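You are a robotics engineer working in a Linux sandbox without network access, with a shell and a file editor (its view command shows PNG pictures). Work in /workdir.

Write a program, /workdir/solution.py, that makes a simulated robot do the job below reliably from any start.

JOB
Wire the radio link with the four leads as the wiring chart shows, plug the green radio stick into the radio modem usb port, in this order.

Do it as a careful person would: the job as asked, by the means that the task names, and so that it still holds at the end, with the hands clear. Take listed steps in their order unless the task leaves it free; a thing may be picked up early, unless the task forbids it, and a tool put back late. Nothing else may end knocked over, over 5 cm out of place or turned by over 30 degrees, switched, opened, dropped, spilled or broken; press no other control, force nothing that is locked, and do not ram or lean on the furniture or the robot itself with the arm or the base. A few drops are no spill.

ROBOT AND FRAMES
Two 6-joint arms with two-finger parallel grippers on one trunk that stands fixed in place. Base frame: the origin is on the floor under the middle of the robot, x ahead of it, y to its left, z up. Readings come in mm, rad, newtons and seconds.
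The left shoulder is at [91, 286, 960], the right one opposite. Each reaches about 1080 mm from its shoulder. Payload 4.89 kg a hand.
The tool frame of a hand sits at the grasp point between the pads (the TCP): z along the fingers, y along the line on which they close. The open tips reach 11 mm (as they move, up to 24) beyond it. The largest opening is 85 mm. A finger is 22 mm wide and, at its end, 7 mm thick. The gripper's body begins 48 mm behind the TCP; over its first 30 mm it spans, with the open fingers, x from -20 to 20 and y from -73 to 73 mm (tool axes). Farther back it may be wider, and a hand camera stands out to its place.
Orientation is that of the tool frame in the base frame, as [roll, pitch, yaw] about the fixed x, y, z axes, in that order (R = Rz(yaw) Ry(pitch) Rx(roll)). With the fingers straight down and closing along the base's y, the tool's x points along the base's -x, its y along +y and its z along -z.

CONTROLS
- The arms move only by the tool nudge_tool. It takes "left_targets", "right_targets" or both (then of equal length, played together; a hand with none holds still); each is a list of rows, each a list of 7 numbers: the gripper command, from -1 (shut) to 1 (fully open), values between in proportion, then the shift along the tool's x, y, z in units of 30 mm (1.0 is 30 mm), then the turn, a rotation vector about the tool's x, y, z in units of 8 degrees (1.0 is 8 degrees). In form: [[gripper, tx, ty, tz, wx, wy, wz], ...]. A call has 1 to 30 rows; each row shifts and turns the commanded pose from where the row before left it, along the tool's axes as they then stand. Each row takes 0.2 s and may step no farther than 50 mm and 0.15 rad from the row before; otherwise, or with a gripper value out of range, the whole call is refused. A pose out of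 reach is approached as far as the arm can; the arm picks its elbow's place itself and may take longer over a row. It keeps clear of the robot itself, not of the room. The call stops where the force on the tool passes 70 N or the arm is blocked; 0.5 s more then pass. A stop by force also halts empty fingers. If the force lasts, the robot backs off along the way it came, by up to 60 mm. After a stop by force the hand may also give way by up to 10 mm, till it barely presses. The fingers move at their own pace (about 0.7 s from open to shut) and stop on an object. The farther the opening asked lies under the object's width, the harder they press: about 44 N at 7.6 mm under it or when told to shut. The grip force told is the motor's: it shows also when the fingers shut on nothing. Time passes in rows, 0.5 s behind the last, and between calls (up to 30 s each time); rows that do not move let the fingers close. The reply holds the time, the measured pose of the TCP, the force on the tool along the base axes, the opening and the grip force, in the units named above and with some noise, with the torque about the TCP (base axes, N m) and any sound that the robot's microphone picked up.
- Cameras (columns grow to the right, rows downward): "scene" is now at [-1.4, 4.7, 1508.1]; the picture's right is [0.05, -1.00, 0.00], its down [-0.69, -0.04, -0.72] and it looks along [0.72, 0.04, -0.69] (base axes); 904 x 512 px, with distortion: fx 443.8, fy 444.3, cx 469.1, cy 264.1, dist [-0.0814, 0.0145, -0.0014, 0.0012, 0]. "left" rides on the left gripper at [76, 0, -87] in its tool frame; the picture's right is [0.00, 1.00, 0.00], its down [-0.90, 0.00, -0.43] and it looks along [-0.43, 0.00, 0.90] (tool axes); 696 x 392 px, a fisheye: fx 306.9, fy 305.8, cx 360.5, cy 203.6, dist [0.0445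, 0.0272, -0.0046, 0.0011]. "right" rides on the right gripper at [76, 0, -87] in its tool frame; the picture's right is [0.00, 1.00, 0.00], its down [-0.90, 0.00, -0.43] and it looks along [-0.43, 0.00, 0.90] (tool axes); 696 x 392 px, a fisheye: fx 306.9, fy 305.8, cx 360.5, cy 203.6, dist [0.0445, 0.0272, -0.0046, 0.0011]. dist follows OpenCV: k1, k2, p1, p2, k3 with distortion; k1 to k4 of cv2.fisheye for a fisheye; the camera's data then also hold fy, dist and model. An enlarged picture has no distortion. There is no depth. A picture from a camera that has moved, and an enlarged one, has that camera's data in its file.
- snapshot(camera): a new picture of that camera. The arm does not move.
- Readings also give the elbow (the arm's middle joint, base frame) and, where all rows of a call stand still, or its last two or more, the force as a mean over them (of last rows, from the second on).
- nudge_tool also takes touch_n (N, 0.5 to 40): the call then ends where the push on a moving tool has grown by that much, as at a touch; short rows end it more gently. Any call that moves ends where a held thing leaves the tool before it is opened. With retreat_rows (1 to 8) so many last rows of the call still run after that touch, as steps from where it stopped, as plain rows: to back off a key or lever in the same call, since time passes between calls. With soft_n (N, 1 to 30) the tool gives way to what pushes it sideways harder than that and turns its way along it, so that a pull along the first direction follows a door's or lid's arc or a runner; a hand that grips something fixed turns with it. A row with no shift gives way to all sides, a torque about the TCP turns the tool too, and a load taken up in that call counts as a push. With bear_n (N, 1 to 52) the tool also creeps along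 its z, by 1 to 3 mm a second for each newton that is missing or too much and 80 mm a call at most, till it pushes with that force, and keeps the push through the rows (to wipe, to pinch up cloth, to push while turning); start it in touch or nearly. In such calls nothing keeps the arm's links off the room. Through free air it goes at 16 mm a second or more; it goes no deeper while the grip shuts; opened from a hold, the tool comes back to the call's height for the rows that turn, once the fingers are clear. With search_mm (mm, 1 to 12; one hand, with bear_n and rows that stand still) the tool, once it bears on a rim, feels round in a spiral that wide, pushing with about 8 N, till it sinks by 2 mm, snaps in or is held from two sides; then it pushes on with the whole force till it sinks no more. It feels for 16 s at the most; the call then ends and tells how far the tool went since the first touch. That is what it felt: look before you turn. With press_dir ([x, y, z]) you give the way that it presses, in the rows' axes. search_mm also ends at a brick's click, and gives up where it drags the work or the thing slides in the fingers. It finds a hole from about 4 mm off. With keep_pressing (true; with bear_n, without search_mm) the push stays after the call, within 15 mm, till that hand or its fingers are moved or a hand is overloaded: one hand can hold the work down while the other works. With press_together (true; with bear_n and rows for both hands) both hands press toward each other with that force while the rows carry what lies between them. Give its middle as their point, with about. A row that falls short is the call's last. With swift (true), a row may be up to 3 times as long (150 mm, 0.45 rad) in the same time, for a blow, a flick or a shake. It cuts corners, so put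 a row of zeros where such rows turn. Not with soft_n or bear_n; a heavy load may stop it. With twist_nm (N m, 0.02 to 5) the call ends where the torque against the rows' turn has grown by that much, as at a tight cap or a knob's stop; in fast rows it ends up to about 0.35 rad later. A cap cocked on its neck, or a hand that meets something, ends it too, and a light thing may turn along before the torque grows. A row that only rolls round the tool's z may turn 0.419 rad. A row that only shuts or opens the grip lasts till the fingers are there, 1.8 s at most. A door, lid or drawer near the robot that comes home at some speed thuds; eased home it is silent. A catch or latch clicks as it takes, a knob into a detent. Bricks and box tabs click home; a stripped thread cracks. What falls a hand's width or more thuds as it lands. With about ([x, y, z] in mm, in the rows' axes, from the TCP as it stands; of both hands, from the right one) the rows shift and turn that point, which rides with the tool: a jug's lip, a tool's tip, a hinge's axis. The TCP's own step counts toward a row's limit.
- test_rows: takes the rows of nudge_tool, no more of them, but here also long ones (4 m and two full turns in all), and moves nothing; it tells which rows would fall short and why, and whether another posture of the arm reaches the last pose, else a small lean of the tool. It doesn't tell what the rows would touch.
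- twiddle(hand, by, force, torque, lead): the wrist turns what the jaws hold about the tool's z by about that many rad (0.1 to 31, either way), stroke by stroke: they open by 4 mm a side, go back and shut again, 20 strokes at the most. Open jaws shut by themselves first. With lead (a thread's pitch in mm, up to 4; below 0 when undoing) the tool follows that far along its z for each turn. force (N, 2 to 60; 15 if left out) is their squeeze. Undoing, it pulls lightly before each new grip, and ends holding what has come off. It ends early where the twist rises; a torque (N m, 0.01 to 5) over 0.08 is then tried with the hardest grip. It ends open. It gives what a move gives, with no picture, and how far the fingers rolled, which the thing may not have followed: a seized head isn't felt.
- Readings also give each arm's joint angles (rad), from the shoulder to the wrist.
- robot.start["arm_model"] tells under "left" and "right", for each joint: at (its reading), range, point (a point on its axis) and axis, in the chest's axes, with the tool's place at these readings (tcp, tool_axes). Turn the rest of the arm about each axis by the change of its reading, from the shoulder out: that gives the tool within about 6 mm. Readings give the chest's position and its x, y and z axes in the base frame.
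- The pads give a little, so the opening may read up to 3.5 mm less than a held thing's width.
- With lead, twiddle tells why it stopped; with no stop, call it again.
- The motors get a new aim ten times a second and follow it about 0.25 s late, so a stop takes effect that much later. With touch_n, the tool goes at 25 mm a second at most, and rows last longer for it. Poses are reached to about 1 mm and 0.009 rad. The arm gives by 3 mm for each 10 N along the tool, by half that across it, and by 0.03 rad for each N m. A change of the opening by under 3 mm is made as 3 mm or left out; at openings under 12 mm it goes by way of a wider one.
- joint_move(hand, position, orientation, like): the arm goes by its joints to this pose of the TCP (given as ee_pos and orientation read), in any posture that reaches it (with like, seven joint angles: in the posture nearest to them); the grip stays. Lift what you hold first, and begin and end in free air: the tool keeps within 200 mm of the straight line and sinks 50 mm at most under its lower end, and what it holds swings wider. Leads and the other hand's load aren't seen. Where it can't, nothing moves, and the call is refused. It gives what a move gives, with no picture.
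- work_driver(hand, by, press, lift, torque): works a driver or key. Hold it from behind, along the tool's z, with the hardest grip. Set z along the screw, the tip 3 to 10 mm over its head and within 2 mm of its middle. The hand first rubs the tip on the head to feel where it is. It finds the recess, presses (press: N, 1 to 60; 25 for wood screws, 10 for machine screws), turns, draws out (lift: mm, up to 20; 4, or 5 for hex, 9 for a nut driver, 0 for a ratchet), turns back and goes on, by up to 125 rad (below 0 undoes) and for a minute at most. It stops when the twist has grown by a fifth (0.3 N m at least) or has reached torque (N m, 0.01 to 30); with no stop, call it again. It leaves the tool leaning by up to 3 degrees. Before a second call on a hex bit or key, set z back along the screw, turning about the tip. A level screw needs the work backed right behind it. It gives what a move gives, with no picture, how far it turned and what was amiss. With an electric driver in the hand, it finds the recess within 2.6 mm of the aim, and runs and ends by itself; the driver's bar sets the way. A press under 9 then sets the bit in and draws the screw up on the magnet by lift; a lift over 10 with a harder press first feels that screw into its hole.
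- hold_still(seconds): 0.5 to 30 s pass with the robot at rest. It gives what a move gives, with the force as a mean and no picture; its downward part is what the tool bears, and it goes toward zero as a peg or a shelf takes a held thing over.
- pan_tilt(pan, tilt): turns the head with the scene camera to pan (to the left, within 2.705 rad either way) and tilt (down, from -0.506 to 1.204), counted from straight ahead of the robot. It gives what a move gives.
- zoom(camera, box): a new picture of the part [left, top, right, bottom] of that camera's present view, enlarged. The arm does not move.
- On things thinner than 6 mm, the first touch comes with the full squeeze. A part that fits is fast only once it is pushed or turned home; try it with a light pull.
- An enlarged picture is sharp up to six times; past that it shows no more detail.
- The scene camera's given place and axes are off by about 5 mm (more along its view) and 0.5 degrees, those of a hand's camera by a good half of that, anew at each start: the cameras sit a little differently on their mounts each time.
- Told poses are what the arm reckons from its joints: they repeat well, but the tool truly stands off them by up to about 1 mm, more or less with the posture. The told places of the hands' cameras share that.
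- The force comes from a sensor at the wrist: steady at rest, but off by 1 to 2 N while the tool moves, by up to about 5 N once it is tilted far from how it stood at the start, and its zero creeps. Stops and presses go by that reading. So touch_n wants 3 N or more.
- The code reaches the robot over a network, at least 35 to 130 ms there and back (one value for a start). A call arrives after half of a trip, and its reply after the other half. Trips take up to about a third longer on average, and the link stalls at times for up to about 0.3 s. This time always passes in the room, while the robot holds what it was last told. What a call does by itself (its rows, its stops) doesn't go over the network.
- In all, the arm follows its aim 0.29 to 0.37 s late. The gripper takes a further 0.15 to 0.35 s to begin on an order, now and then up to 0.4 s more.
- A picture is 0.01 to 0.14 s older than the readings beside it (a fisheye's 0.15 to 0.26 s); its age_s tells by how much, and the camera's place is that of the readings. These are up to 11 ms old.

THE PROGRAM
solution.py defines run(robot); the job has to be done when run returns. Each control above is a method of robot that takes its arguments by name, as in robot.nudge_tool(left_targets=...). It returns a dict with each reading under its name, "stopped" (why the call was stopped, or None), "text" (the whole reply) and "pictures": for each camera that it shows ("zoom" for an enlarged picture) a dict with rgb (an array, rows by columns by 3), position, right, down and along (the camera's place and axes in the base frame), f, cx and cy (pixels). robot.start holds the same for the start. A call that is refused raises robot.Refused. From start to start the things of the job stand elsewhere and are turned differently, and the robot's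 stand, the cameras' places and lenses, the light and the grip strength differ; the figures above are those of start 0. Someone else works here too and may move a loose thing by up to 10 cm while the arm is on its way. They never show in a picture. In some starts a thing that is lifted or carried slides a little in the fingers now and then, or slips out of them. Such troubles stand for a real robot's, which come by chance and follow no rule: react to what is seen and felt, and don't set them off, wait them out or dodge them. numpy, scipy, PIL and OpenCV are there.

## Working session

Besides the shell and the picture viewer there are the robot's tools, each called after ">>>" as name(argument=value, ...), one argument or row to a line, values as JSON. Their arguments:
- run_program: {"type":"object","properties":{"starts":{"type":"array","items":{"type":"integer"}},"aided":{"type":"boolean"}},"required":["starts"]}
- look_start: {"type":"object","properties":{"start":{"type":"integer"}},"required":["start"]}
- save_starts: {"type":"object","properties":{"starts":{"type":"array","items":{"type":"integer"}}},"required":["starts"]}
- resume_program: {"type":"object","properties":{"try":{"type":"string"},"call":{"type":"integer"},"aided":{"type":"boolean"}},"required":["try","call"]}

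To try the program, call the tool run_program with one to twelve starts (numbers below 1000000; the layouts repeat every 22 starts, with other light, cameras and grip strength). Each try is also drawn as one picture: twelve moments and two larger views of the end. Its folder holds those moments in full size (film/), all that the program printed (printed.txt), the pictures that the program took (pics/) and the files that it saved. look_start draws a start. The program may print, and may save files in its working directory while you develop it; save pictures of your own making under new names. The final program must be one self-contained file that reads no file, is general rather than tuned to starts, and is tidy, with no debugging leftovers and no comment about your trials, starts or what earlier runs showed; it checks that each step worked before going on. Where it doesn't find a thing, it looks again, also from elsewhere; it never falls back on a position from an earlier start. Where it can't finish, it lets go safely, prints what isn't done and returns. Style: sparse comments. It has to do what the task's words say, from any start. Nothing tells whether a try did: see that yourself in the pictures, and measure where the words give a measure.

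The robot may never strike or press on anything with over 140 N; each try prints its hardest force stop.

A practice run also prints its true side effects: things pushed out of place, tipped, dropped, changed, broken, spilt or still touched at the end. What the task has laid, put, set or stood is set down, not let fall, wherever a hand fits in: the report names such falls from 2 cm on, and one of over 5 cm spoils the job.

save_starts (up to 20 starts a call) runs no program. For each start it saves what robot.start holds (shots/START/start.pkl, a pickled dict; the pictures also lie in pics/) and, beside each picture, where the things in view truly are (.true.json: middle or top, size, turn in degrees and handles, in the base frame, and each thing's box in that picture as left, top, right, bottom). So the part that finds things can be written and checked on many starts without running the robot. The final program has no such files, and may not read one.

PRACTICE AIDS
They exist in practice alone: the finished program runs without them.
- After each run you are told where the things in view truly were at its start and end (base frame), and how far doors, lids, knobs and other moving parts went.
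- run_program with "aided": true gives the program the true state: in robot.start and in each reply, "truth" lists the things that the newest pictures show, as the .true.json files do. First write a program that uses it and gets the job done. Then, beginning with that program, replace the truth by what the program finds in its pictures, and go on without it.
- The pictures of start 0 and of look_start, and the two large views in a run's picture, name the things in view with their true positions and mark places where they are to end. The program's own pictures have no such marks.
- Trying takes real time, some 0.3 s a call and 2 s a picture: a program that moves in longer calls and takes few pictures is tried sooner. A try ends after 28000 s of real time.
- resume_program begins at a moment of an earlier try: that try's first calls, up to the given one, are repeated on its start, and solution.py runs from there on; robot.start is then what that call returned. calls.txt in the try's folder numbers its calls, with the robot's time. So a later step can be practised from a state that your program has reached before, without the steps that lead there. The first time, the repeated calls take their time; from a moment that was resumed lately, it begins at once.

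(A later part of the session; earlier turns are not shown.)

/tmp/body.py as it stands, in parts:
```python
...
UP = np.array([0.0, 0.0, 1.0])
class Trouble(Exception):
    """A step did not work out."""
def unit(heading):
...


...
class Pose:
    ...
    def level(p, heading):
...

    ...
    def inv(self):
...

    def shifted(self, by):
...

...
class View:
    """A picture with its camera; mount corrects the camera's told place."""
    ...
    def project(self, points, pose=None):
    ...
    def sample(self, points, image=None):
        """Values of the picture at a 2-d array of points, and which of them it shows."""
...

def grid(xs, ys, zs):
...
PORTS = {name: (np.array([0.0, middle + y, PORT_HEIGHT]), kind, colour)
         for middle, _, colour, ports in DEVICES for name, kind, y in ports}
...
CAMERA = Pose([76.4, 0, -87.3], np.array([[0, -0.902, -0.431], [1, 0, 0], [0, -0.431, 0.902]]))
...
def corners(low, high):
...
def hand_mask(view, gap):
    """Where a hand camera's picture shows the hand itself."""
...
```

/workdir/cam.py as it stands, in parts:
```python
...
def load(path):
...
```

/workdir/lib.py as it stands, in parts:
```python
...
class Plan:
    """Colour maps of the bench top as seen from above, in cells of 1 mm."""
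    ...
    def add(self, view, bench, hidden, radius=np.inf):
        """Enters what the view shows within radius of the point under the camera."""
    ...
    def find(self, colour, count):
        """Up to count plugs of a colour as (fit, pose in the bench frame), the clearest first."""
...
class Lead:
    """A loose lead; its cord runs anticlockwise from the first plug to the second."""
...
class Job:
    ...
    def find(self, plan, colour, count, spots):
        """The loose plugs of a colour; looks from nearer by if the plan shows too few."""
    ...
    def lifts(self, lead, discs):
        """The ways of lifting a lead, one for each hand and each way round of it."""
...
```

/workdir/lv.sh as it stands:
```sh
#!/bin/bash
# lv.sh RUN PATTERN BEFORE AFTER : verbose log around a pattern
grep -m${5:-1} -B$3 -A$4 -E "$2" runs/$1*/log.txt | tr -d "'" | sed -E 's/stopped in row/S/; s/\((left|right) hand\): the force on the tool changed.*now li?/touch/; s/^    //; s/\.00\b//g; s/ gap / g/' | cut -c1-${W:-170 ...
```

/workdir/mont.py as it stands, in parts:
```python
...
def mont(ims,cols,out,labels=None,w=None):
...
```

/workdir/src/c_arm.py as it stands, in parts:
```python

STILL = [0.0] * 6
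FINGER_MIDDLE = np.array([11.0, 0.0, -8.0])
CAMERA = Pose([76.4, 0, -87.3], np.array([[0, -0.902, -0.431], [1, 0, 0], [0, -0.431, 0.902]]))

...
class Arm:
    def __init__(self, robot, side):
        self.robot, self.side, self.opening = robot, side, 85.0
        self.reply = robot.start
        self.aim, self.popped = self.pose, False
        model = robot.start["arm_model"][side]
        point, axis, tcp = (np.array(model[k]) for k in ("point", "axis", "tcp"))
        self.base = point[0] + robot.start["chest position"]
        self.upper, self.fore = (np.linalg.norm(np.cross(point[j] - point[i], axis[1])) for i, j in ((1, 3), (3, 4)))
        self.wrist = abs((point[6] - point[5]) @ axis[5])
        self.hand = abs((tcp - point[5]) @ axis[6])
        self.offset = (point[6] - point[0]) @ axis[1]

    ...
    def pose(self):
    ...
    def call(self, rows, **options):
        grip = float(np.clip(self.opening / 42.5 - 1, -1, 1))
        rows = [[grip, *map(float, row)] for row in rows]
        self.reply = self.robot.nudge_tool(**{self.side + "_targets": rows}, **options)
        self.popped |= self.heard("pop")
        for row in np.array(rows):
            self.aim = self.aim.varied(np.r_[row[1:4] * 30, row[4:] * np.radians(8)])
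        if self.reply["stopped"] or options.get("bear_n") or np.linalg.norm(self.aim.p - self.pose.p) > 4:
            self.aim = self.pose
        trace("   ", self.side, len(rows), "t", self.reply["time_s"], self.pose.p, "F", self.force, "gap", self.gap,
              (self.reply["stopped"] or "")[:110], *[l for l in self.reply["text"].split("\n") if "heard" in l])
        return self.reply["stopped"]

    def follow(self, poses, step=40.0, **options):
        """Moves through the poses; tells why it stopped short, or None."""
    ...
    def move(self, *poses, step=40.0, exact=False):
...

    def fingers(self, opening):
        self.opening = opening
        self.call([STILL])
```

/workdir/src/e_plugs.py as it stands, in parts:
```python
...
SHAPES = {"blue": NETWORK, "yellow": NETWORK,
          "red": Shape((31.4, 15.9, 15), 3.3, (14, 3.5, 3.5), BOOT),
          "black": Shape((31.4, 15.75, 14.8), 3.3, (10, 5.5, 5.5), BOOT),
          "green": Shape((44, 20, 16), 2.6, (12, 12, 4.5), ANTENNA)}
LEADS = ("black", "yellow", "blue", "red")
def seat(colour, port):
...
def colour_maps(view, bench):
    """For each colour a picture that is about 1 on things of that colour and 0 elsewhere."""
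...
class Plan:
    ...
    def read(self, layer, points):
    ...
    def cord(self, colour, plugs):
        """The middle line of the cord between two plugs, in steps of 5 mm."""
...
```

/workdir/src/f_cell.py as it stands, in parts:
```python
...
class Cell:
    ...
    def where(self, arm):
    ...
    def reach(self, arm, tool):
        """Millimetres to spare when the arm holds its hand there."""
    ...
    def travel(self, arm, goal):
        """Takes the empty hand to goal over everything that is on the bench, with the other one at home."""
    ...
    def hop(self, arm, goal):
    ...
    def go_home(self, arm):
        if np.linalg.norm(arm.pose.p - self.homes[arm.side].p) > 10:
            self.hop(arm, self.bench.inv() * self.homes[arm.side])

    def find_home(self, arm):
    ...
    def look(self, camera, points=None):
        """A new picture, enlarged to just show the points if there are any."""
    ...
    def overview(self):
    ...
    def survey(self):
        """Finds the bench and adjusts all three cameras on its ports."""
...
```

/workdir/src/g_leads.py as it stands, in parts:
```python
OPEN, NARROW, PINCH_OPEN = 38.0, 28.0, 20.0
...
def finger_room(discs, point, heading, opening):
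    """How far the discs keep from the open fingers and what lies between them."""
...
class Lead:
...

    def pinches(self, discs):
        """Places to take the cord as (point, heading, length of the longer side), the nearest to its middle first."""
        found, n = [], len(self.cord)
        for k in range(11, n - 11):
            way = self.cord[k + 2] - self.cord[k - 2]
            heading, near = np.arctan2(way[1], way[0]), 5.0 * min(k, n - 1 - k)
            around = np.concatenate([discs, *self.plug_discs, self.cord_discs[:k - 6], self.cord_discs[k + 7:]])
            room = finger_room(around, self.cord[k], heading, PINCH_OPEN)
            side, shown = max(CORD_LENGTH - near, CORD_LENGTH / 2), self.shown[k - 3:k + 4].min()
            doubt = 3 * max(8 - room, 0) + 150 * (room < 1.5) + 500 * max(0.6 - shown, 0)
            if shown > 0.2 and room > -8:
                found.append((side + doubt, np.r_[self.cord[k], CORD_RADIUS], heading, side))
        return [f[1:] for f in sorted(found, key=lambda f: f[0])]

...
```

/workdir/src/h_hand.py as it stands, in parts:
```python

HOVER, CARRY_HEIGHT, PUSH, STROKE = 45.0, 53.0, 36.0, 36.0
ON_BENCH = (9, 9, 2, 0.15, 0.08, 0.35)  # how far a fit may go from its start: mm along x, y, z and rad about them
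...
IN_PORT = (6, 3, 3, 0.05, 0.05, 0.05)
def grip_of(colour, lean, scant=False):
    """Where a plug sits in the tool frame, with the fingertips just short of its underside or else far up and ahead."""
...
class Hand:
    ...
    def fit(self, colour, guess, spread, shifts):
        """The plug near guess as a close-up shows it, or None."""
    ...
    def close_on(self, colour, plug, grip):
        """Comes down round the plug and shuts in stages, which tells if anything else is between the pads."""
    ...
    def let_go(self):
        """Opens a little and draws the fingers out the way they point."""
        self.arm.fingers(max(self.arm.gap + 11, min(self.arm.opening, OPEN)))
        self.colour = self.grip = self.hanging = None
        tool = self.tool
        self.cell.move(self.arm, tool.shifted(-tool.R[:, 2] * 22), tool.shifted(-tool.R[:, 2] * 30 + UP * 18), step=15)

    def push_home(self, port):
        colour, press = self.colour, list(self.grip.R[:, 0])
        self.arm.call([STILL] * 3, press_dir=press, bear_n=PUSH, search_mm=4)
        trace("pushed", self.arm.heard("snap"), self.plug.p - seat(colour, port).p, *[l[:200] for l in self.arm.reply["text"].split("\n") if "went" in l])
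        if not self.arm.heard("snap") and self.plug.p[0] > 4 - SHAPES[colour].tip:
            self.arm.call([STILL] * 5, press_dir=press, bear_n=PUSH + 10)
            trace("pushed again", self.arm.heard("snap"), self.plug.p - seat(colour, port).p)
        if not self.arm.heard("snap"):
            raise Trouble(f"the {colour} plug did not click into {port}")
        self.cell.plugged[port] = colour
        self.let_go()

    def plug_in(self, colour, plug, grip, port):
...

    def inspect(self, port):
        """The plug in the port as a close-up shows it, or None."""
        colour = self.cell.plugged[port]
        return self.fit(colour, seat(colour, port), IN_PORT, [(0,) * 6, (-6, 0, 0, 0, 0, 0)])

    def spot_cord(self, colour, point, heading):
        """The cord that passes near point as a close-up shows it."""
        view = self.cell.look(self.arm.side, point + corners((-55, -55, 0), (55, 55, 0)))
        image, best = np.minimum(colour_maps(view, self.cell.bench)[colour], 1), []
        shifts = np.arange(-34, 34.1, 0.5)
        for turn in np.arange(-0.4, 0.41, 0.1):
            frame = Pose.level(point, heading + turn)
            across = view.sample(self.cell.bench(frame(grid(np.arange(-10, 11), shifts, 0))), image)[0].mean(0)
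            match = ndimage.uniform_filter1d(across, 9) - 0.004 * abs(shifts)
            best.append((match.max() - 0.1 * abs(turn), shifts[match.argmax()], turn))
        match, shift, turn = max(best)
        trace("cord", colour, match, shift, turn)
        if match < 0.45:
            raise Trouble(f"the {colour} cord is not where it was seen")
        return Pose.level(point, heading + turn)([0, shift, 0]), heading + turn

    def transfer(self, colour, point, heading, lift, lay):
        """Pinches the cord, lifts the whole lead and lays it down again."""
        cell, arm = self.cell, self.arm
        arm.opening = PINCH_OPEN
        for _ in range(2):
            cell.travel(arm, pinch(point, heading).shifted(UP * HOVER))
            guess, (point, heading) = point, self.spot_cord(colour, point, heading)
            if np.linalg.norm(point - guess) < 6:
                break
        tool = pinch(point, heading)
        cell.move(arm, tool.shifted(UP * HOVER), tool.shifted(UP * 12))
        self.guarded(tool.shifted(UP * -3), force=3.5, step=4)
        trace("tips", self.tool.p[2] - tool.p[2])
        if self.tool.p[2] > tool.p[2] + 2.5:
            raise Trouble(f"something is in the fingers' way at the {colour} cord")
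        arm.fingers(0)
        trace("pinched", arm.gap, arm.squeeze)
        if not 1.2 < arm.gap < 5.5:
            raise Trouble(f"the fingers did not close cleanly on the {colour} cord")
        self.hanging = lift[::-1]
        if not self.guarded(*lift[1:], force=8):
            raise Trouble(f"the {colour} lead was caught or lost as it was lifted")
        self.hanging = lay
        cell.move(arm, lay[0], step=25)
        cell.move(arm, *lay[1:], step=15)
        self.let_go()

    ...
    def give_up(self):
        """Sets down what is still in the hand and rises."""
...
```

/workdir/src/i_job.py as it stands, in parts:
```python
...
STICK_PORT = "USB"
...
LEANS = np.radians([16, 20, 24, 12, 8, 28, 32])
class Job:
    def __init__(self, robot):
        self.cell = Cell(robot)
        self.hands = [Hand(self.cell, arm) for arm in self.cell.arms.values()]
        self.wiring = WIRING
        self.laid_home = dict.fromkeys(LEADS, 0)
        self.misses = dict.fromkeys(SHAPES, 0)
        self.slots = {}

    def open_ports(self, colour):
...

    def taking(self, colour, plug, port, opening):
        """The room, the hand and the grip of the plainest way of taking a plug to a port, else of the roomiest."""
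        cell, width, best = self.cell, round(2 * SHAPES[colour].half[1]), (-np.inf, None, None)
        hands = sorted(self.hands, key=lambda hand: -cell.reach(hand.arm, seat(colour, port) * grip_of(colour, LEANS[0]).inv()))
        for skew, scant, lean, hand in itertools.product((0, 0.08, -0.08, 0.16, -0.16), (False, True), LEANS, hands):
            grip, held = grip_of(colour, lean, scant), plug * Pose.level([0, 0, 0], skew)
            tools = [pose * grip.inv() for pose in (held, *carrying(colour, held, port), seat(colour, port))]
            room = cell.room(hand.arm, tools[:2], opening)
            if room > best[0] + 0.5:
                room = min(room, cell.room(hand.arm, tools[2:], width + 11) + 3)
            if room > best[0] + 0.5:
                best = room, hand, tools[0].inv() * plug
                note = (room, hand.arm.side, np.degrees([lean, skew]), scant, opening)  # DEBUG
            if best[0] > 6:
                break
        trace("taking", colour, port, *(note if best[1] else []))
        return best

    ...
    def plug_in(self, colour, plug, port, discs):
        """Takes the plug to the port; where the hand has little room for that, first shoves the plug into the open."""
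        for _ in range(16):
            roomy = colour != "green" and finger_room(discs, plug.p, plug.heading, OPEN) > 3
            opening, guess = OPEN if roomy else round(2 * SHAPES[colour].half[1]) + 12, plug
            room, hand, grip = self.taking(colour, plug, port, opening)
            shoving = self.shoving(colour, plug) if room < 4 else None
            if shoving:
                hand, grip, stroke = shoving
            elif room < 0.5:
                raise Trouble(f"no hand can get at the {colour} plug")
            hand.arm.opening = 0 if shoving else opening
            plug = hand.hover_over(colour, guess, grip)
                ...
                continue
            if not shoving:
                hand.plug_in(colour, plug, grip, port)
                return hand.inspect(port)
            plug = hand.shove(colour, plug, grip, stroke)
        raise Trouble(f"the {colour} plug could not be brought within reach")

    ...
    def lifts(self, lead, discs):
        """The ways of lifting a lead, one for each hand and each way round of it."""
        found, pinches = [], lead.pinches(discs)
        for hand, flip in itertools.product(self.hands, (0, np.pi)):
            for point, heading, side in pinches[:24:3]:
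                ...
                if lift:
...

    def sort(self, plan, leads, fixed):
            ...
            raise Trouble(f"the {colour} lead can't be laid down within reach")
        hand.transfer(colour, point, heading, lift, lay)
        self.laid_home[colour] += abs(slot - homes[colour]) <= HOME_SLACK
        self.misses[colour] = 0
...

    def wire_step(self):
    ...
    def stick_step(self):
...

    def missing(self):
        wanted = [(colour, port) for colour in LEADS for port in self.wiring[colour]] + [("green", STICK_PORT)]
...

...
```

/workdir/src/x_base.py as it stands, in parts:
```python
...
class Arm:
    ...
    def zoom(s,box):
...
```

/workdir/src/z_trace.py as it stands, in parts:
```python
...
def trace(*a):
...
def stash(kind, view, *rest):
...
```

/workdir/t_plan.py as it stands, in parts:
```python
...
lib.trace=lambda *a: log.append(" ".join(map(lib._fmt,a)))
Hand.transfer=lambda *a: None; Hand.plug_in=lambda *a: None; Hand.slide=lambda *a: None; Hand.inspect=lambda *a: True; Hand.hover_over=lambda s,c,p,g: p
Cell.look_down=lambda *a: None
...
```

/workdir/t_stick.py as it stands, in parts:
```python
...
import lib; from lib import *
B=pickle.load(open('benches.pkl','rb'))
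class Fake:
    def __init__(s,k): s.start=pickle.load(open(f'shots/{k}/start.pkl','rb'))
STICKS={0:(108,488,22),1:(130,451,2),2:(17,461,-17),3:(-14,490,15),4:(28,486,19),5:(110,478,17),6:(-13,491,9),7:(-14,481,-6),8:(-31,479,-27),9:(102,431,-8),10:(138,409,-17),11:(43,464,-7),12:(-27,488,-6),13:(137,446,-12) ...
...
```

View /workdir/v/a.png

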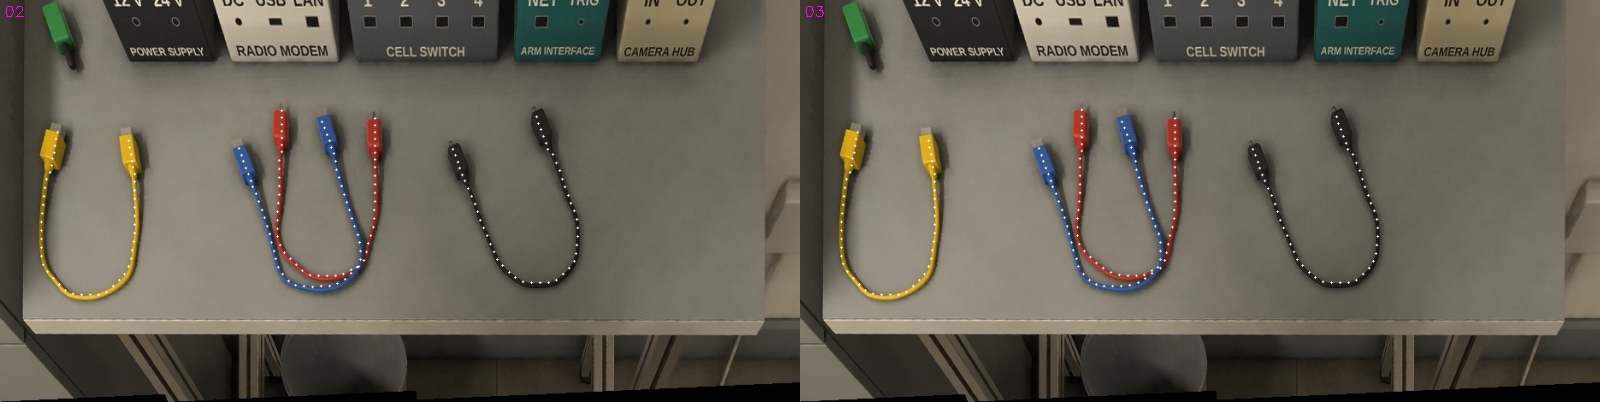

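```bash
cd /workdir; ./lv.sh 019_start16 "caught or lost" 14 26; ls runs/019_start16/pics | grep png | tail -32 | tr '\n' ' '
```

```text
left 1 t 158.30 [872.1 446.8 791.5] F [-0.2 0.4 0.6] g32 
left 1 t 159.30 [872.2 446.8 791.4] F [-0.1 0.4 0.1] g32 
left 2 t 161 [872.4 447.0 769.9] F [0.0 -0.1 0.1] g32 
left 1 t 162.20 [872.4 447.0 770.0] F [-0.2 -0.1 0.3] g26 
left 1 t 163.40 [872.4 447.0 770.0] F [-0.3 0.2 0.3] g21.90 
staged 21.90 0
left 1 t 165 [872.4 447.0 770.1] F [-0.4 -0.2 0.2] g20.10 
shut 20.10 44.70
fit green 0.95 [1.3 0.5 -1.5] [-0.4 -0.8 -0.0]
left 21 t 174 [819.6 350.7 815.3] F [0.2 0.2 -0.2] g20.10 
left 20 t 180.70 [847.2 227.2 815.7] F [0.9 -0.6 0.5] g20.10 
fit green 0.95 [-2.2 0.5 -0.7] [-0.3 0.9 -0.4]
slide 2.30 [-3.6 0.0 0.9] [0.0 1.7 0.0]
left 1 t 182.30 [851.7 226.7 808.6] F [-3.8 -0.4 -0.7] g20.10 S 1 touch
TROUBLE the green plug was caught or lost on its way
left 2 t 184 [830.6 227.0 809.8] F [1.3 -0.4 -0.1] g20.10 
left 2 t 186.30 [831.3 227.9 771.9] F [1.2 -0.5 0.8] g20.10 
left 1 t 187.70 [831.3 227.9 771.9] F [1.0 -0.5 0.9] g30.80 
left 4 t 189.30 [826.9 228.6 819.6] F [0.4 0.1 -0.7] g30.80 
left 16 t 193.30 [446.2 489.8 1129.1] F [0.5 -0.3 -0.5] g30.80 
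overview 2
found green [-66.0 228.0 180.0]
taking green USB 10.21 left [8.0 9.2] False 32
left 30 t 204.10 [831.4 228.9 813.3] F [-0.1 0.1 -0.3] g30.80 
fit green 1 [3.9 1.7 -1.2] [2.6 1.7 0.8]
left 1 t 205.30 [827.3 227.5 790.4] F [0.2 -0.4 -0.2] g30.80 
left 1 t 206.30 [827.1 227.4 788.3] F [0.1 -0.2 0.2] g30.80 
left 2 t 207.90 [827.4 227.5 768.5] F [0.0 -0.6 0.2] g30.80 
left 1 t 209.30 [827.3 227.4 768.6] F [0.1 -0.7 0.1] g25.70 
left 1 t 210.70 [827.3 227.4 768.6] F [0.1 -0.7 0.1] g21.60 
staged 21.60 0
left 1 t 212 [827.3 227.4 768.6] F [0.2 -0.6 0.0] g20.10 
shut 20.10 44.70
fit green 0.99 [0.6 0.0 -1.4] [0.4 -0.2 0.5]
left 19 t 218.10 [820.0 227.6 815.1] F [0.0 -0.3 0.0] g20.10 
left 18 t 223.10 [841.1 228.1 814.8] F [0.3 0.1 -0.4] g20.10 
fit green 1 [-2.5 0.7 -0.9] [0.2 0.2 -0.1]
slide 2.08 [-3.1 0.0 0.5] [0.0 0.4 0.0]
left 1 t 224.80 [854.1 228.0 802.6] F [0.7 0.1 0.5] g20.10 
fit green 1 [0.9 0.4 -1.1] [0.3 0.4 0.1]
slide 0.35 [0.2 0.0 0.3] [0.0 0.6 0.0]
055_zoom.png 064_zoom.png 066_zoom.png 076_zoom.png 081_zoom.png 092_zoom.png 096_zoom.png 106_zoom.png 108_zoom.png 116_zoom.png 120_zoom.png 128_zoom.png 129_zoom.png 130_zoom.png 133_zoom.png 140_zoom.png 144_zoom.png 146_zoom.png 156_zoom.png 157_zoom.png 158_zoom.png 161_left.png 163_left.png 165_left.png 167_left.png 170_left.png 172_left.png 174_left.png 176_left.png 179_zoom.png 180_zoom.png 181_zoom.png 
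```

```bash
cd /workdir; for n in 116 120 133 140 144 146; do cat runs/019_start16/pics/${n}_zoom.json | cut -c1-140; echo; done; python3 mont.py 019_start16 3 420 116 120 133 140 144 146; grep -n -A3 "pushed again" runs/019_start16/log.txt | head
```

```text
{"position": [958.3, 438.8, 845.5], "right": [-0.0926, -0.9957, -0.0006], "down": [-0.8296, 0.0767, 0.5531], "along": [-0.5507, 0.0517, -0.8

{"position": [758.3, 226.5, 891.1], "right": [-0.0078, 1.0, 0.0034], "down": [0.8341, 0.0046, 0.5516], "along": [0.5516, 0.0071, -0.8341], "

{"position": [915.8, 242.3, 889.7], "right": [0.1549, -0.9879, -0.002], "down": [-0.8287, -0.131, 0.5441], "along": [-0.5377, -0.0826, -0.83

{"position": [911.7, 242.5, 845.0], "right": [0.1733, -0.9849, -0.0021], "down": [-0.8264, -0.1466, 0.5436], "along": [-0.5357, -0.0925, -0.

{"position": [752.3, 228.4, 890.9], "right": [0.0022, 1.0, 0.0032], "down": [0.8367, -0.0037, 0.5478], "along": [0.5478, 0.0015, -0.8366], "

{"position": [765.0, 227.8, 877.9], "right": [0.0021, 1.0, 0.0048], "down": [0.8316, -0.0045, 0.5553], "along": [0.5554, 0.0029, -0.8316], "

153:pushed again True [2.5 -1.2 1.5]
154-    left 1 t 242.00 [877.9 226.8 801.2] F [0.6 -0.4 -0.2] gap 30.80 
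155-    left 4 t 243.60 [884.6 227.1 843.2] F [-9.7 -0.9 -7.7] gap 30.40 
156-    left 1 t 244.60 [882.3 226.4 854.5] F [0.1 -0.6 -0.1] gap 30.80 
```

View /workdir/v/a.png

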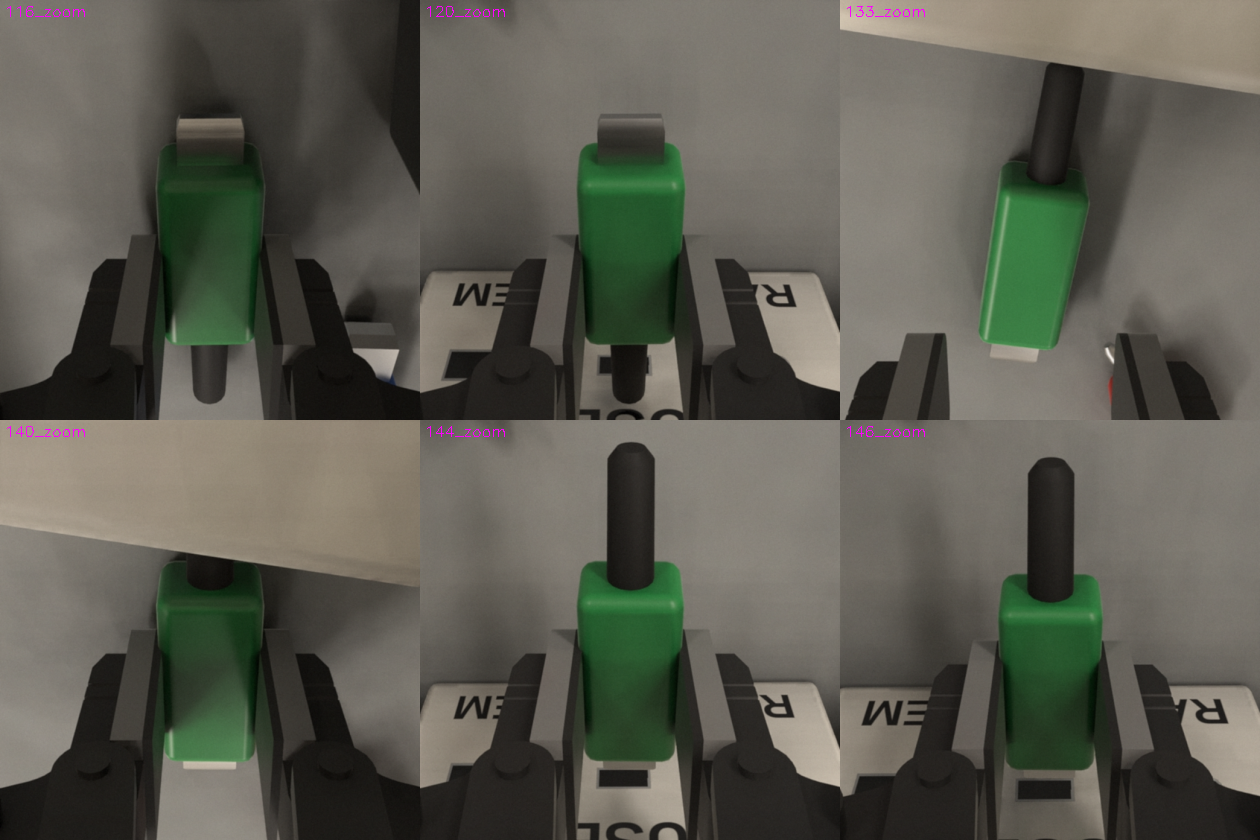

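```bash
cd /workdir; grep -h -B1 -A3 "pushed again True" runs/01[4-9]*/log.txt | cut -c1-120 | head -50; echo; grep -h -B1 -A3 "pushed True" runs/014_start7/log.txt | cut -c1-120 | head -18
```

```text
    left 5 t 624.10 [878.3 41.3 799.7] F [-41.5 8.0 7.2] gap 15.80  heard: snap
pushed again True [2.5 -1.2 -0.2]
    left 1 t 626.20 [878.1 41.3 799.7] F [0.6 -0.1 -1.0] gap 26.60 
    left 4 t 627.70 [884.5 42.4 844.9] F [0.4 0.1 -1.2] gap 26.60 
    left 1 t 628.60 [874.2 40.8 848.3] F [1.0 -0.1 -1.3] gap 26.60 
--
    right 5 t 688.40 [877.2 -111.8 800.5] F [-38.3 -4.2 8.1] gap 16.10  heard: snap
pushed again True [1.6 1.1 -0.7]
    right 1 t 690.60 [877.1 -111.9 800.5] F [1.1 -0.3 0.7] gap 26.80 
    right 4 t 692.20 [880.5 -112.3 842.3] F [-6.5 0.4 -4.4] gap 26.80 
    right 1 t 693.20 [875.0 -111.8 853.0] F [0.6 0.6 -0.2] gap 26.80 
--
    left 5 t 239.80 [878.0 226.8 801.3] F [-34.7 3.4 6.0] gap 20.10  heard: snap
pushed again True [2.5 -1.2 1.5]
    left 1 t 242.00 [877.9 226.8 801.2] F [0.6 -0.4 -0.2] gap 30.80 
    left 4 t 243.60 [884.6 227.1 843.2] F [-9.7 -0.9 -7.7] gap 30.40 
    left 1 t 244.60 [882.3 226.4 854.5] F [0.1 -0.6 -0.1] gap 30.80 

    left 3 t 369.50 [876.4 337.9 803.3] F [-7.4 0.2 1.8] gap 16.10 stopped in row 3 (left hand): it sank and bears again
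pushed True [0.6 -1.5 1.6] the left tool went since the first touch: [9.8, 0.2, 2.3]
    left 1 t 371.30 [876.3 337.9 803.2] F [-0.9 -0.2 -0.1] gap 26.80 
    left 4 t 372.90 [872.2 338.7 850.0] F [-0.4 -0.3 0.6] gap 26.80 
fit black 0.99 [1.1 -0.8 -0.6] [-0.3 -0.3 -0.1]
--
    left 3 t 412.50 [876.6 266.9 802.0] F [-5.3 0.2 4.0] gap 16.10 stopped in row 3 (left hand): it sank and bears again
pushed True [1.1 -1.1 1.3] the left tool went since the first touch: [9.5, -0.7, 2.4]
    left 1 t 414.30 [876.6 267.0 802.0] F [-0.1 -0.4 1.5] gap 26.80 
    left 4 t 415.90 [872.6 266.4 849.0] F [0.1 -0.4 0.7] gap 26.80 
fit black 0.95 [0.1 -0.4 -0.1] [0.2 0.6 0.2]
--
    left 3 t 455.00 [877.1 185.4 802.5] F [-7.7 -0.6 2.3] gap 16.10 stopped in row 3 (left hand): it sank and bears agai
pushed True [1.1 -1.0 1.2] the left tool went since the first touch: [11.6, -0.5, 1.7]
    left 1 t 456.80 [877.0 185.4 802.5] F [-0.1 -0.4 1.2] gap 26.80 
    left 4 t 458.40 [871.9 185.1 849.6] F [-0.3 -0.2 0.7] gap 26.80 
fit yellow 1.00 [1.7 -0.3 -1.1] [0.1 0.7 0.1]
--
```

```bash
cd /workdir; ls runs/014_start4/pics | grep png | sed -n 18,40p | tr '\n' ' '; cat > t_pinch.py <<'E'
from stash import *
run='014_start4'
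bp,bh,mounts,_=pickle.load(open(f'runs/{run}/over02.pkl','rb')); bench=Pose.level(bp,bh)
fs=[f for f in sorted(glob.glob(f'runs/{run}/pics/*zoom.json')) if json.load(open(f))['position'][2]<1000]
ims=[]
for f in fs[1:6:2]:
    d=json.load(open(f)); d['rgb']=cv2.imread(f[:-4]+'png')[...,::-1].copy(); v=View(d,mounts['right'])
    tool=(v.told*CAMERA.inv()).shifted(-UP*45); im=v.rgb[...,::-1].copy()
    for sg in (1,-1):
        q=tool(np.array([[-11,10*sg,22],[11,10*sg,22],[11,17.5*sg,22],[-11,17.5*sg,22]])+[0,0,0]); q+=tool.R[:,1]*0
        cv2.polylines(im,[np.int32(v.project(q))],True,(0,255,255),1)
    ims.append(im)
mont(ims,3,'v/a.png',None,450)
E
python3 t_pinch.py
```

```text
037_zoom.png 038_zoom.png 039_zoom.png 042_zoom.png 056_zoom.png 057_zoom.png 058_zoom.png 061_zoom.png 068_zoom.png 069_zoom.png 070_zoom.png 073_zoom.png 080_zoom.png 081_zoom.png 082_zoom.png 085_zoom.png 092_zoom.png 093_zoom.png 094_zoom.png 097_zoom.png 104_zoom.png 105_zoom.png 106_zoom.png 
```

View /workdir/v/a.png

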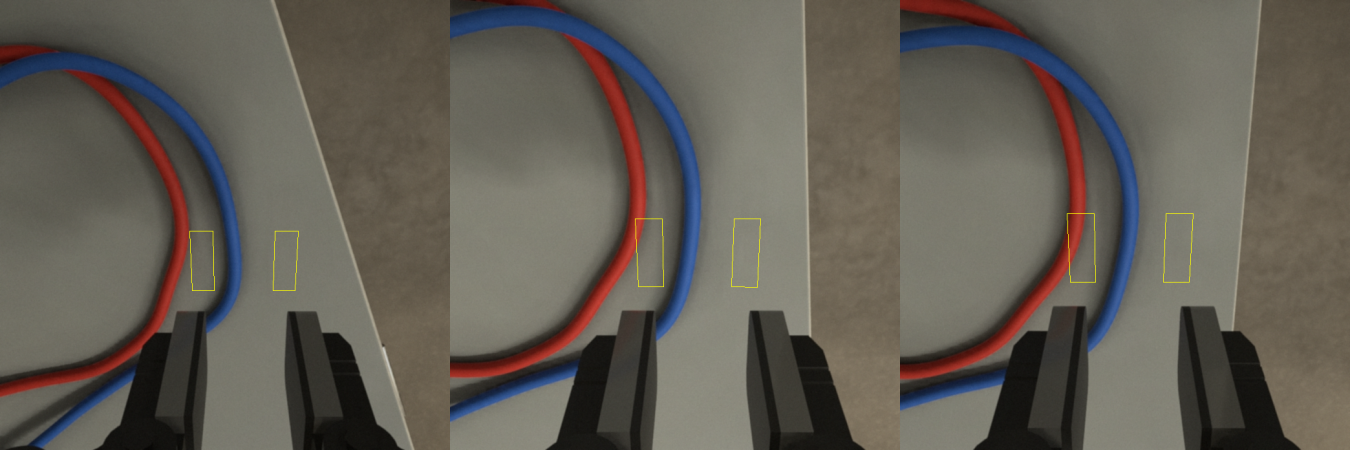

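```bash
cd /workdir; cp -r src old/src_019; python3 - <<'E'
p='src/c_arm.py'; s=open(p).read()
s=s.replace('''        if self.reply["stopped"] or options.get("bear_n") or np.linalg.norm(self.aim.p - self.pose.p) > 4:
            self.aim = self.pose
''','''        if options.get("bear_n") and not self.reply["stopped"]:
            self.aim = self.pose.shifted(-GIVE * self.force)
        elif self.reply["stopped"] or np.any(np.array(rows)[:, 1:]) and np.linalg.norm(self.aim.p - self.pose.p) > 4:
            self.aim = self.pose
''')
s=s.replace('STILL = [0.0] * 6\n','STILL = [0.0] * 6\nGIVE = 0.27  # mm for each newton on a leaning hand\n')
s=s.replace('''    def fingers(self, opening):''','''    def jump(self, pose):
        """Goes to the pose by the joints, in a posture like that of the start."""
        self.reply = self.robot.joint_move(hand=self.side, position=list(pose.p), like=self.joints,
                                           orientation=list(Rotation.from_matrix(pose.R).as_euler("xyz")))
        self.aim = self.pose

    def fingers(self, opening):''')
s=s.replace('''        self.aim, self.popped = self.pose, False
''','''        self.aim, self.popped = self.pose, False
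        self.joints = list(robot.start[side + "_joint angles"])
''')
open(p,'w').write(s)

p='src/f_cell.py'; s=open(p).read()
s=s.replace('''        if np.linalg.norm(arm.pose.p - self.homes[arm.side].p) > 10:
            self.hop(arm, self.bench.inv() * self.homes[arm.side])
''','''        home = self.homes[arm.side]
        if np.linalg.norm(arm.pose.p - home.p) > 10:
            try:
                self.hop(arm, self.bench.inv() * home)
            except Trouble:
                arm.follow([arm.pose.shifted(UP * max(170 - self.where(arm).p[2], 10))])
                arm.jump(home)
''')
open(p,'w').write(s)

p='src/g_leads.py'; s=open(p).read()
s=s.replace('''    def pinches(self, discs):''','''    def pinches(self, discs, failures):''')
s=s.replace('''            room = finger_room(around, self.cord[k], heading, PINCH_OPEN)
''','''            room = max(finger_room(around, self.cord[k] + off * unit(heading + np.pi / 2)[:2], heading, PINCH_OPEN) - abs(off) / 2
                       for off in (-4, 0, 4))
''')
s=s.replace('''            doubt = 3 * max(8 - room, 0) + 150 * (room < 1.5) + 500 * max(0.6 - shown, 0)
''','''            doubt = 3 * max(8 - room, 0) + 150 * (room < 1) + 500 * max(0.6 - shown, 0)
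            doubt += sum(6 * max(30 - np.linalg.norm(self.cord[k] - point[:2]), 0) for point in failures)
''')
open(p,'w').write(s)

p='src/h_hand.py'; s=open(p).read()
a=s.index('    def spot_cord('); b=s.index('    def transfer(')
s=s[:a]+'''    def spot_cord(self, colour, point, heading):
        """Where a close-up shows the cord that passes near point, set off so far that the fingers miss other cords."""
        view = self.cell.look(self.arm.side, point + corners((-55, -55, 0), (55, 55, 0)))
        stash("cord", view, colour, point, heading, self.cell.bench)
        shown = np.float32(1 - hand_mask(view, self.arm.gap))
        maps = {name: np.minimum(image, 1) * shown for name, image in colour_maps(view, self.cell.bench).items()}
        images = maps.pop(colour), np.max(list(maps.values()), axis=0)
        shifts, found = np.arange(-50, 50.1, 0.5), []
        for turn in np.arange(-0.4, 0.41, 0.1):
            points = self.cell.bench(Pose.level(point, heading + turn)(grid(np.arange(-11, 12), shifts, 0)))
            own, others = (view.sample(points, image)[0].mean(0) for image in images)
            match = ndimage.uniform_filter1d(own, 9) - 0.004 * abs(shifts) - (abs(shifts) > 34)
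            for off in np.arange(-5, 6):
                shift = shifts[match.argmax()] + off
                beyond = abs(shifts - shift) - PINCH_OPEN / 2
                blocked = others[beyond < 9].sum() + own[(beyond > -1) & (beyond < 9)].sum()
                found.append((match.max() - 0.1 * abs(turn) - 0.02 * abs(off) - 0.1 * blocked, match.max(), shift, turn))
        score, match, shift, turn = max(found)
        trace("cord", colour, score, match, shift, turn)
        if match < 0.45:
            raise Trouble(f"the {colour} cord is not where it was seen")
        return Pose.level(point, heading + turn)([0, shift, 0]), heading + turn

'''+s[b:]
s=s.replace("if np.linalg.norm(point - guess) < 6:","if np.linalg.norm(point - guess) < 9:")
s=s.replace("HOVER, CARRY_HEIGHT, PUSH, STROKE = 45.0, 53.0, 36.0, 36.0","HOVER, CARRY_HEIGHT, PUSH, STROKE = 45.0, 53.0, 39.0, 36.0")
s=s.replace("bear_n=PUSH + 10","bear_n=PUSH + 8")
s=s.replace('''        self.cell.move(self.arm, tool.shifted(-tool.R[:, 2] * 22), tool.shifted(-tool.R[:, 2] * 30 + UP * 18), step=15)
''','''        self.arm.follow([self.cell.bench * tool.shifted(UP * up - tool.R[:, 2] * out) for out, up in ((22, 0), (30, 18))], 15)
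''')
s=s.replace('''    def inspect(self, port):
        """The plug in the port as a close-up shows it, or None."""
        colour = self.cell.plugged[port]
        return self.fit(colour, seat(colour, port), IN_PORT, [(0,) * 6, (-6, 0, 0, 0, 0, 0)])
''','''    def inspect(self, colour, port):
        """The plug in the port as a close-up from over it shows it, or None."""
        return self.fit(colour, seat(colour, port), IN_PORT, [(0,) * 6, (-6, 0, 0, 0, 0, 0)])
''')
open(p,'w').write(s)

p='src/i_job.py'; s=open(p).read()
s=s.replace('''        self.slots = {}
''','''        self.bad_pinches = {colour: [] for colour in LEADS}
        self.slots = {}
''')
s=s.replace('''    def taking(self, colour, plug, port, opening):''','''    def hands_for(self, colour, port):
        tool = seat(colour, port) * grip_of(colour, LEANS[0]).inv()
        return sorted(self.hands, key=lambda hand: -self.cell.reach(hand.arm, tool))

    def taking(self, colour, plug, port, opening):''')
s=s.replace('''        hands = sorted(self.hands, key=lambda hand: -cell.reach(hand.arm, seat(colour, port) * grip_of(colour, LEANS[0]).inv()))
''','''        hands = self.hands_for(colour, port)
''')
s=s.replace('''                hand.plug_in(colour, plug, grip, port)
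                return hand.inspect(port)
''','''                hand.plug_in(colour, plug, grip, port)
                return
''')
s=s.replace("lead.pinches(discs)\n","lead.pinches(discs, self.bad_pinches[lead.colour])\n")
s=s.replace('''        hand.transfer(colour, point, heading, lift, lay)
''','''        self.bad_pinches[colour].append(point)
        hand.transfer(colour, point, heading, lift, lay)
        self.bad_pinches[colour].clear()
''')
a=s.index('    def missing(')
s=s[:a]+'''    def wanted(self):
        return [(colour, port) for colour in LEADS for port in self.wiring[colour]] + [("green", STICK_PORT)]

    def missing(self):
        return [(colour, port) for colour, port in self.wanted() if port not in self.cell.plugged]

    def check(self, colour, port):
        """Looks whether the plug sits in its port, and pushes it home if it stands out."""
        cell, hand = self.cell, self.hands_for(colour, port)[0]
        hand.arm.opening = round(2 * SHAPES[colour].half[1]) + 12
        for lean in (LEANS[0], LEANS[-1]):
            grip = grip_of(colour, lean)
            cell.travel(hand.arm, (seat(colour, port) * grip.inv()).shifted(UP * HOVER))
            plug = hand.inspect(colour, port)
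            if plug:
                break
        cell.plugged.pop(port, None)
        if plug and plug.p[0] > seat(colour, port).p[0] - 2.5:
            cell.plugged[port] = colour
        elif plug:
            hand.close_on(colour, Pose([plug.p[0], *PORTS[port][0][1:]]), grip)
            hand.push_home(port)
        trace("check", colour, port, port in cell.plugged)

    def check_all(self):
        for hand in self.hands:
            hand.arm.popped = False
        for colour, port in self.wanted():
            if port in self.clicked:
                self.check(colour, port)
        self.checked = set(self.cell.plugged)

    def step(self):
        """Does the next thing; tells whether any was left."""
        missing = self.missing()
        self.clicked |= set(self.cell.plugged)
        wired = all(colour == "green" for colour, _ in missing)
        if any(hand.arm.popped for hand in self.hands) or wired and self.checked != set(self.cell.plugged):
            self.check_all()
        elif missing:
            self.stick_step() if wired else self.wire_step()
        else:
            return False
        return True

    def work(self):
        self.cell.survey()
        setbacks = 0
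        for _ in range(80):
            try:
                if not self.step():
                    break
            except (Trouble, self.cell.robot.Refused) as trouble:
                print("Trying again:", trouble)
                trace("TROUBLE", trouble)
                self.let_go()
                setbacks += 1
                if setbacks > 10:
                    break

    def let_go(self):
        for hand in self.hands:
            hand.give_up()

    def withdraw(self):
        self.let_go()
        for arm in self.cell.arms.values():
            self.cell.go_home(arm)


def run(robot):
    job = Job(robot)
    for part in (job.work, job.withdraw):
        try:
            part()
        except Exception as trouble:
            print("Stopped:", trouble)
            import traceback; trace(traceback.format_exc())  # DEBUG
    for colour, port in job.missing():
        print(f"Not done: {colour} plug into {port}")
    job.cell.overview()  # DEBUG
'''
s=s.replace('''        self.slots = {}
''','''        self.slots, self.clicked, self.checked = {}, set(), set()
''')
open(p,'w').write(s)
E
./build.sh; python3 -c "
import pickle; s=pickle.load(open('shots/0/start.pkl','rb')); print([k for k in s])"; sed -i 's/Hand.slide=lambda \*a: None/Hand.shove=lambda s,c,p,g,st: p.shifted(p.R@st*0.5)/' t_plan.py; time python3 t_plan.py | grep -v -E "shoving|taking green|covers" | cut -c1-200
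```

```text
['stopped', 'text', 'time_s', 'left_ee_pos', 'left_orientation', 'left_wrist_force', 'left_ft_torque', 'left_finger_gap', 'left_gripper_force', 'left_joint angles', 'left_elbow', 'right_ee_pos', 'right_orientation', 'right_wrist_force', 'right_ft_torque', 'right_finger_gap', 'right_gripper_force', 'right_joint angles', 'right_elbow', 'chest position', 'chest axes', 'head pan, tilt', 'pictures', 'arm_model']
0
   6.5
   moves [(blue, -80)] {black: 0, yellow: 4, blue: 2, red: 4}
   transfer blue -80 left [-207.1 457.9 2.4] 170.00
1
   5.3
   moves [(black, 260), (red, 50), (red, -40), (blue, 100), (yellow, 460), (red, -160), (black, 310), (blue, 50), (blue, 0), (yellow, 150)] {black: 3, yellow: 4, blue: 2, red: 2}
   transfer black 260 left [-205.3 143.3 2.4] 170.00
   TROUBLE a green plug is nowhere to be seen
2
   6.1
   moves [(blue, 460), (red, 320), (yellow, 150), (red, -160), (black, 310), (blue, 0)] {black: 4, yellow: 4, blue: 2, red: 4}
   transfer blue 460 left [-234.0 366.7 2.4] 175.00
3
   6.4
   moves [(black, 10), (yellow, 460), (red, -160), (blue, 150), (black, 310), (blue, 0), (yellow, 150)] {black: 4, yellow: 4, blue: 4, red: 4}
   transfer black 10 left [-234.4 72.7 2.4] 185.00
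4
   7.0
   moves [(blue, -260)] {black: 4, yellow: 4, blue: 4, red: 0}
   transfer blue -260 right [-266.0 170.1 2.4] 175.00
5
   7.6
   moves [(yellow, -260)] {black: 0, yellow: 4, blue: 2, red: 0}
   transfer yellow -260 left [-259.9 -251.7 2.4] 195.00
6
   6.5
   moves [(yellow, -260)] {black: 0, yellow: 4, blue: 4, red: 4}
   transfer yellow -260 left [-295.2 -243.1 2.4] 180.00
7
   5.8
   moves [(yellow, -260)] {black: 0, yellow: 4, blue: 2, red: 4}
   transfer yellow -260 left [-260.0 -246.9 2.4] 180.00
8
   5.7
   moves [(yellow, 460), (red, -170), (blue, 130), (black, 310), (blue, 0), (yellow, 150)] {black: 4, yellow: 4, blue: 4, red: 4}
   transfer yellow 460 left [-280.2 -98.8 2.4] 175.00
9
   4.9
   moves [(blue, 460), (black, 320), (red, 60), (red, -50), (blue, 90), (yellow, 460), (red, -160), (blue, 60), (blue, 0), (yellow, 150)] {black: 4, yellow: 4, blue: 2, red: 2}
   transfer blue 460 left [-249.0 288.5 2.4] 170.00
   TROUBLE a green plug is nowhere to be seen
10
   5.8
   moves [(blue, 460), (black, 310), (yellow, 10), (red, -160), (yellow, 150), (blue, 0)] {black: 4, yellow: 2, blue: 4, red: 4}
   transfer blue 460 left [-345.1 275.7 2.4] 170.00
   TROUBLE a green plug is nowhere to be seen
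11
   4.0
   moves [(blue, 100)] {black: 0, yellow: 4, blue: 2, red: 0}
   transfer blue 100 left [-275.3 409.4 2.4] 170.00
12
   6.8
   moves [(yellow, 380)] {black: 0, yellow: 4, blue: 2, red: 4}
   transfer yellow 380 left [-293.5 -171.1 2.4] 175.00
13
   5.9
   moves [(yellow, -260)] {black: 0, yellow: 4, blue: 4, red: 0}
   transfer yellow -260 left [-237.7 -185.8 2.4] 175.00
   TROUBLE a green plug is nowhere to be seen
14
   9.1
   moves [(red, 130)] {black: 0, yellow: 4, blue: 4, red: 4}
   transfer red 130 left [-227.5 114.5 2.4] 170.00
15
   13.6
   moves [(yellow, -260)] {black: 0, yellow: 4, blue: 2, red: 4}
   transfer yellow -260 right [-288.6 -237.0 2.4] 175.00
16
   7.1
   moves [(red, -260)] {black: 0, yellow: 4, blue: 2, red: 4}
   transfer red -260 right [-212.9 44.7 2.4] 175.00
17
   5.3
   moves [(red, -260)] {black: 0, yellow: 4, blue: 2, red: 4}
   transfer red -260 left [-256.2 251.9 2.4] 170.00
   TROUBLE a green plug is nowhere to be seen
18
   3.5
   moves [(yellow, -260)] {black: 4, yellow: 4, blue: 0, red: 0}
   transfer yellow -260 right [-249.5 -100.8 2.4] 175.00
   TROUBLE a green plug is nowhere to be seen
19
   6.7
   moves [(yellow, 460), (red, -160), (blue, 150), (black, 310), (blue, 0), (yellow, 150)] {black: 4, yellow: 4, blue: 2, red: 4}
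   transfer yellow 460 left [-245.8 -130.9 2.4] 175.00
20
   3.7
   moves [(black, -70)] {black: 4, yellow: 4, blue: 2, red: 0}
   transfer black -70 right [-216.3 101.4 2.4] 185.00
   TROUBLE a green plug is nowhere to be seen
21
   7.5
   moves [(blue, 170)] {black: 0, yellow: 4, blue: 2, red: 4}
   transfer blue 170 left [-235.3 421.6 2.4] 170.00
real	2m49.742s
user	2m45.663s
sys	0m3.009s
```

```bash
cd /workdir; cat > t_lift.py <<'E'
import os,sys,time,pickle; os.environ['OFFLINE']='0'
import lib; from lib import *
from mont import mont
B=pickle.load(open('benches.pkl','rb'))
class Fake:
    def __init__(s,k): s.start=pickle.load(open(f'shots/{k}/start.pkl','rb'))
ims=[]
for k in map(int,sys.argv[1:]):
    r=Fake(k); job=Job(r); c=job.cell; c.bench=Pose.level(B[k][0],B[k][1])
    v=View(r.start['pictures']['scene']); v.pose=Pose(B[k][2],B[k][3])
    plan=Plan((-400,-375),(70,560)); plan.add(v,c.bench,np.zeros(v.rgb.shape[:2],np.uint8))
    im=v.sample(c.bench(plan.points+UP*2.5))[0][::-1,::-1,::-1].copy()
    leads={col:Lead(plan,col,[p for f,p in plan.find(col,2)]) for col in LEADS if len(plan.find(col,2))==2}
    for col,l in leads.items():
        P=l.pinches(np.concatenate([o.discs for o in leads.values() if o is not l]),[])
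        print(k,col,len(l.cord)*5,[int(p[2]) for p in P[:24:3]],len(job.lifts(l,np.concatenate([o.discs for o in leads.values() if o is not l]))))
        for x,y,_ in l.discs[::2]: cv2.circle(im,(int(559-y),int(69-x)),1,(255,255,255),-1)
        for p in P[:24:3]: cv2.circle(im,(int(559-p[0][1]),int(69-p[0][0])),3,(255,0,255),1)
    ims.append(im)
mont(ims,2,'v/a.png',sys.argv[1:],800)
E
python3 t_lift.py 0 4 6 7 11 20
```

```text
0 black 145 [] 0
0 yellow 340 [175, 185, 195, 190, 210, 220, 210, 235] 4
0 blue 345 [170, 180, 185, 195, 200, 210, 215, 225] 2
0 red 345 [170, 175, 185, 190, 195, 215, 210, 215] 4
4 black 340 [175, 180, 190, 195, 210, 280, 205, 220] 4
4 yellow 340 [175, 180, 190, 195, 205, 210, 215, 230] 4
4 blue 335 [175, 185, 190, 200, 205, 215, 220, 230] 4
4 red 155 [] 0
6 black 155 [] 0
6 yellow 340 [180, 185, 185, 200, 210, 205, 215, 230] 4
6 blue 340 [175, 180, 190, 195, 205, 210, 220, 225] 4
6 red 340 [175, 180, 190, 195, 210, 240, 250, 255] 4
7 black 145 [] 0
7 yellow 340 [180, 190, 195, 190, 210, 205, 215, 220] 4
7 blue 345 [170, 180, 185, 195, 200, 210, 215, 230] 2
7 red 345 [170, 180, 185, 195, 200, 210, 215, 225] 4
11 black 140 [] 0
11 yellow 345 [170, 180, 190, 185, 190, 205, 215, 225] 4
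11 blue 345 [170, 180, 190, 200, 190, 215, 220, 225] 2
11 red 150 [] 0
20 black 350 [185, 170, 175, 235, 190, 255, 210, 215] 4
20 yellow 340 [175, 180, 190, 200, 215, 195, 235, 210] 4
20 blue 345 [180, 175, 175, 185, 200, 210, 210, 225] 2
20 red 145 [] 0
```

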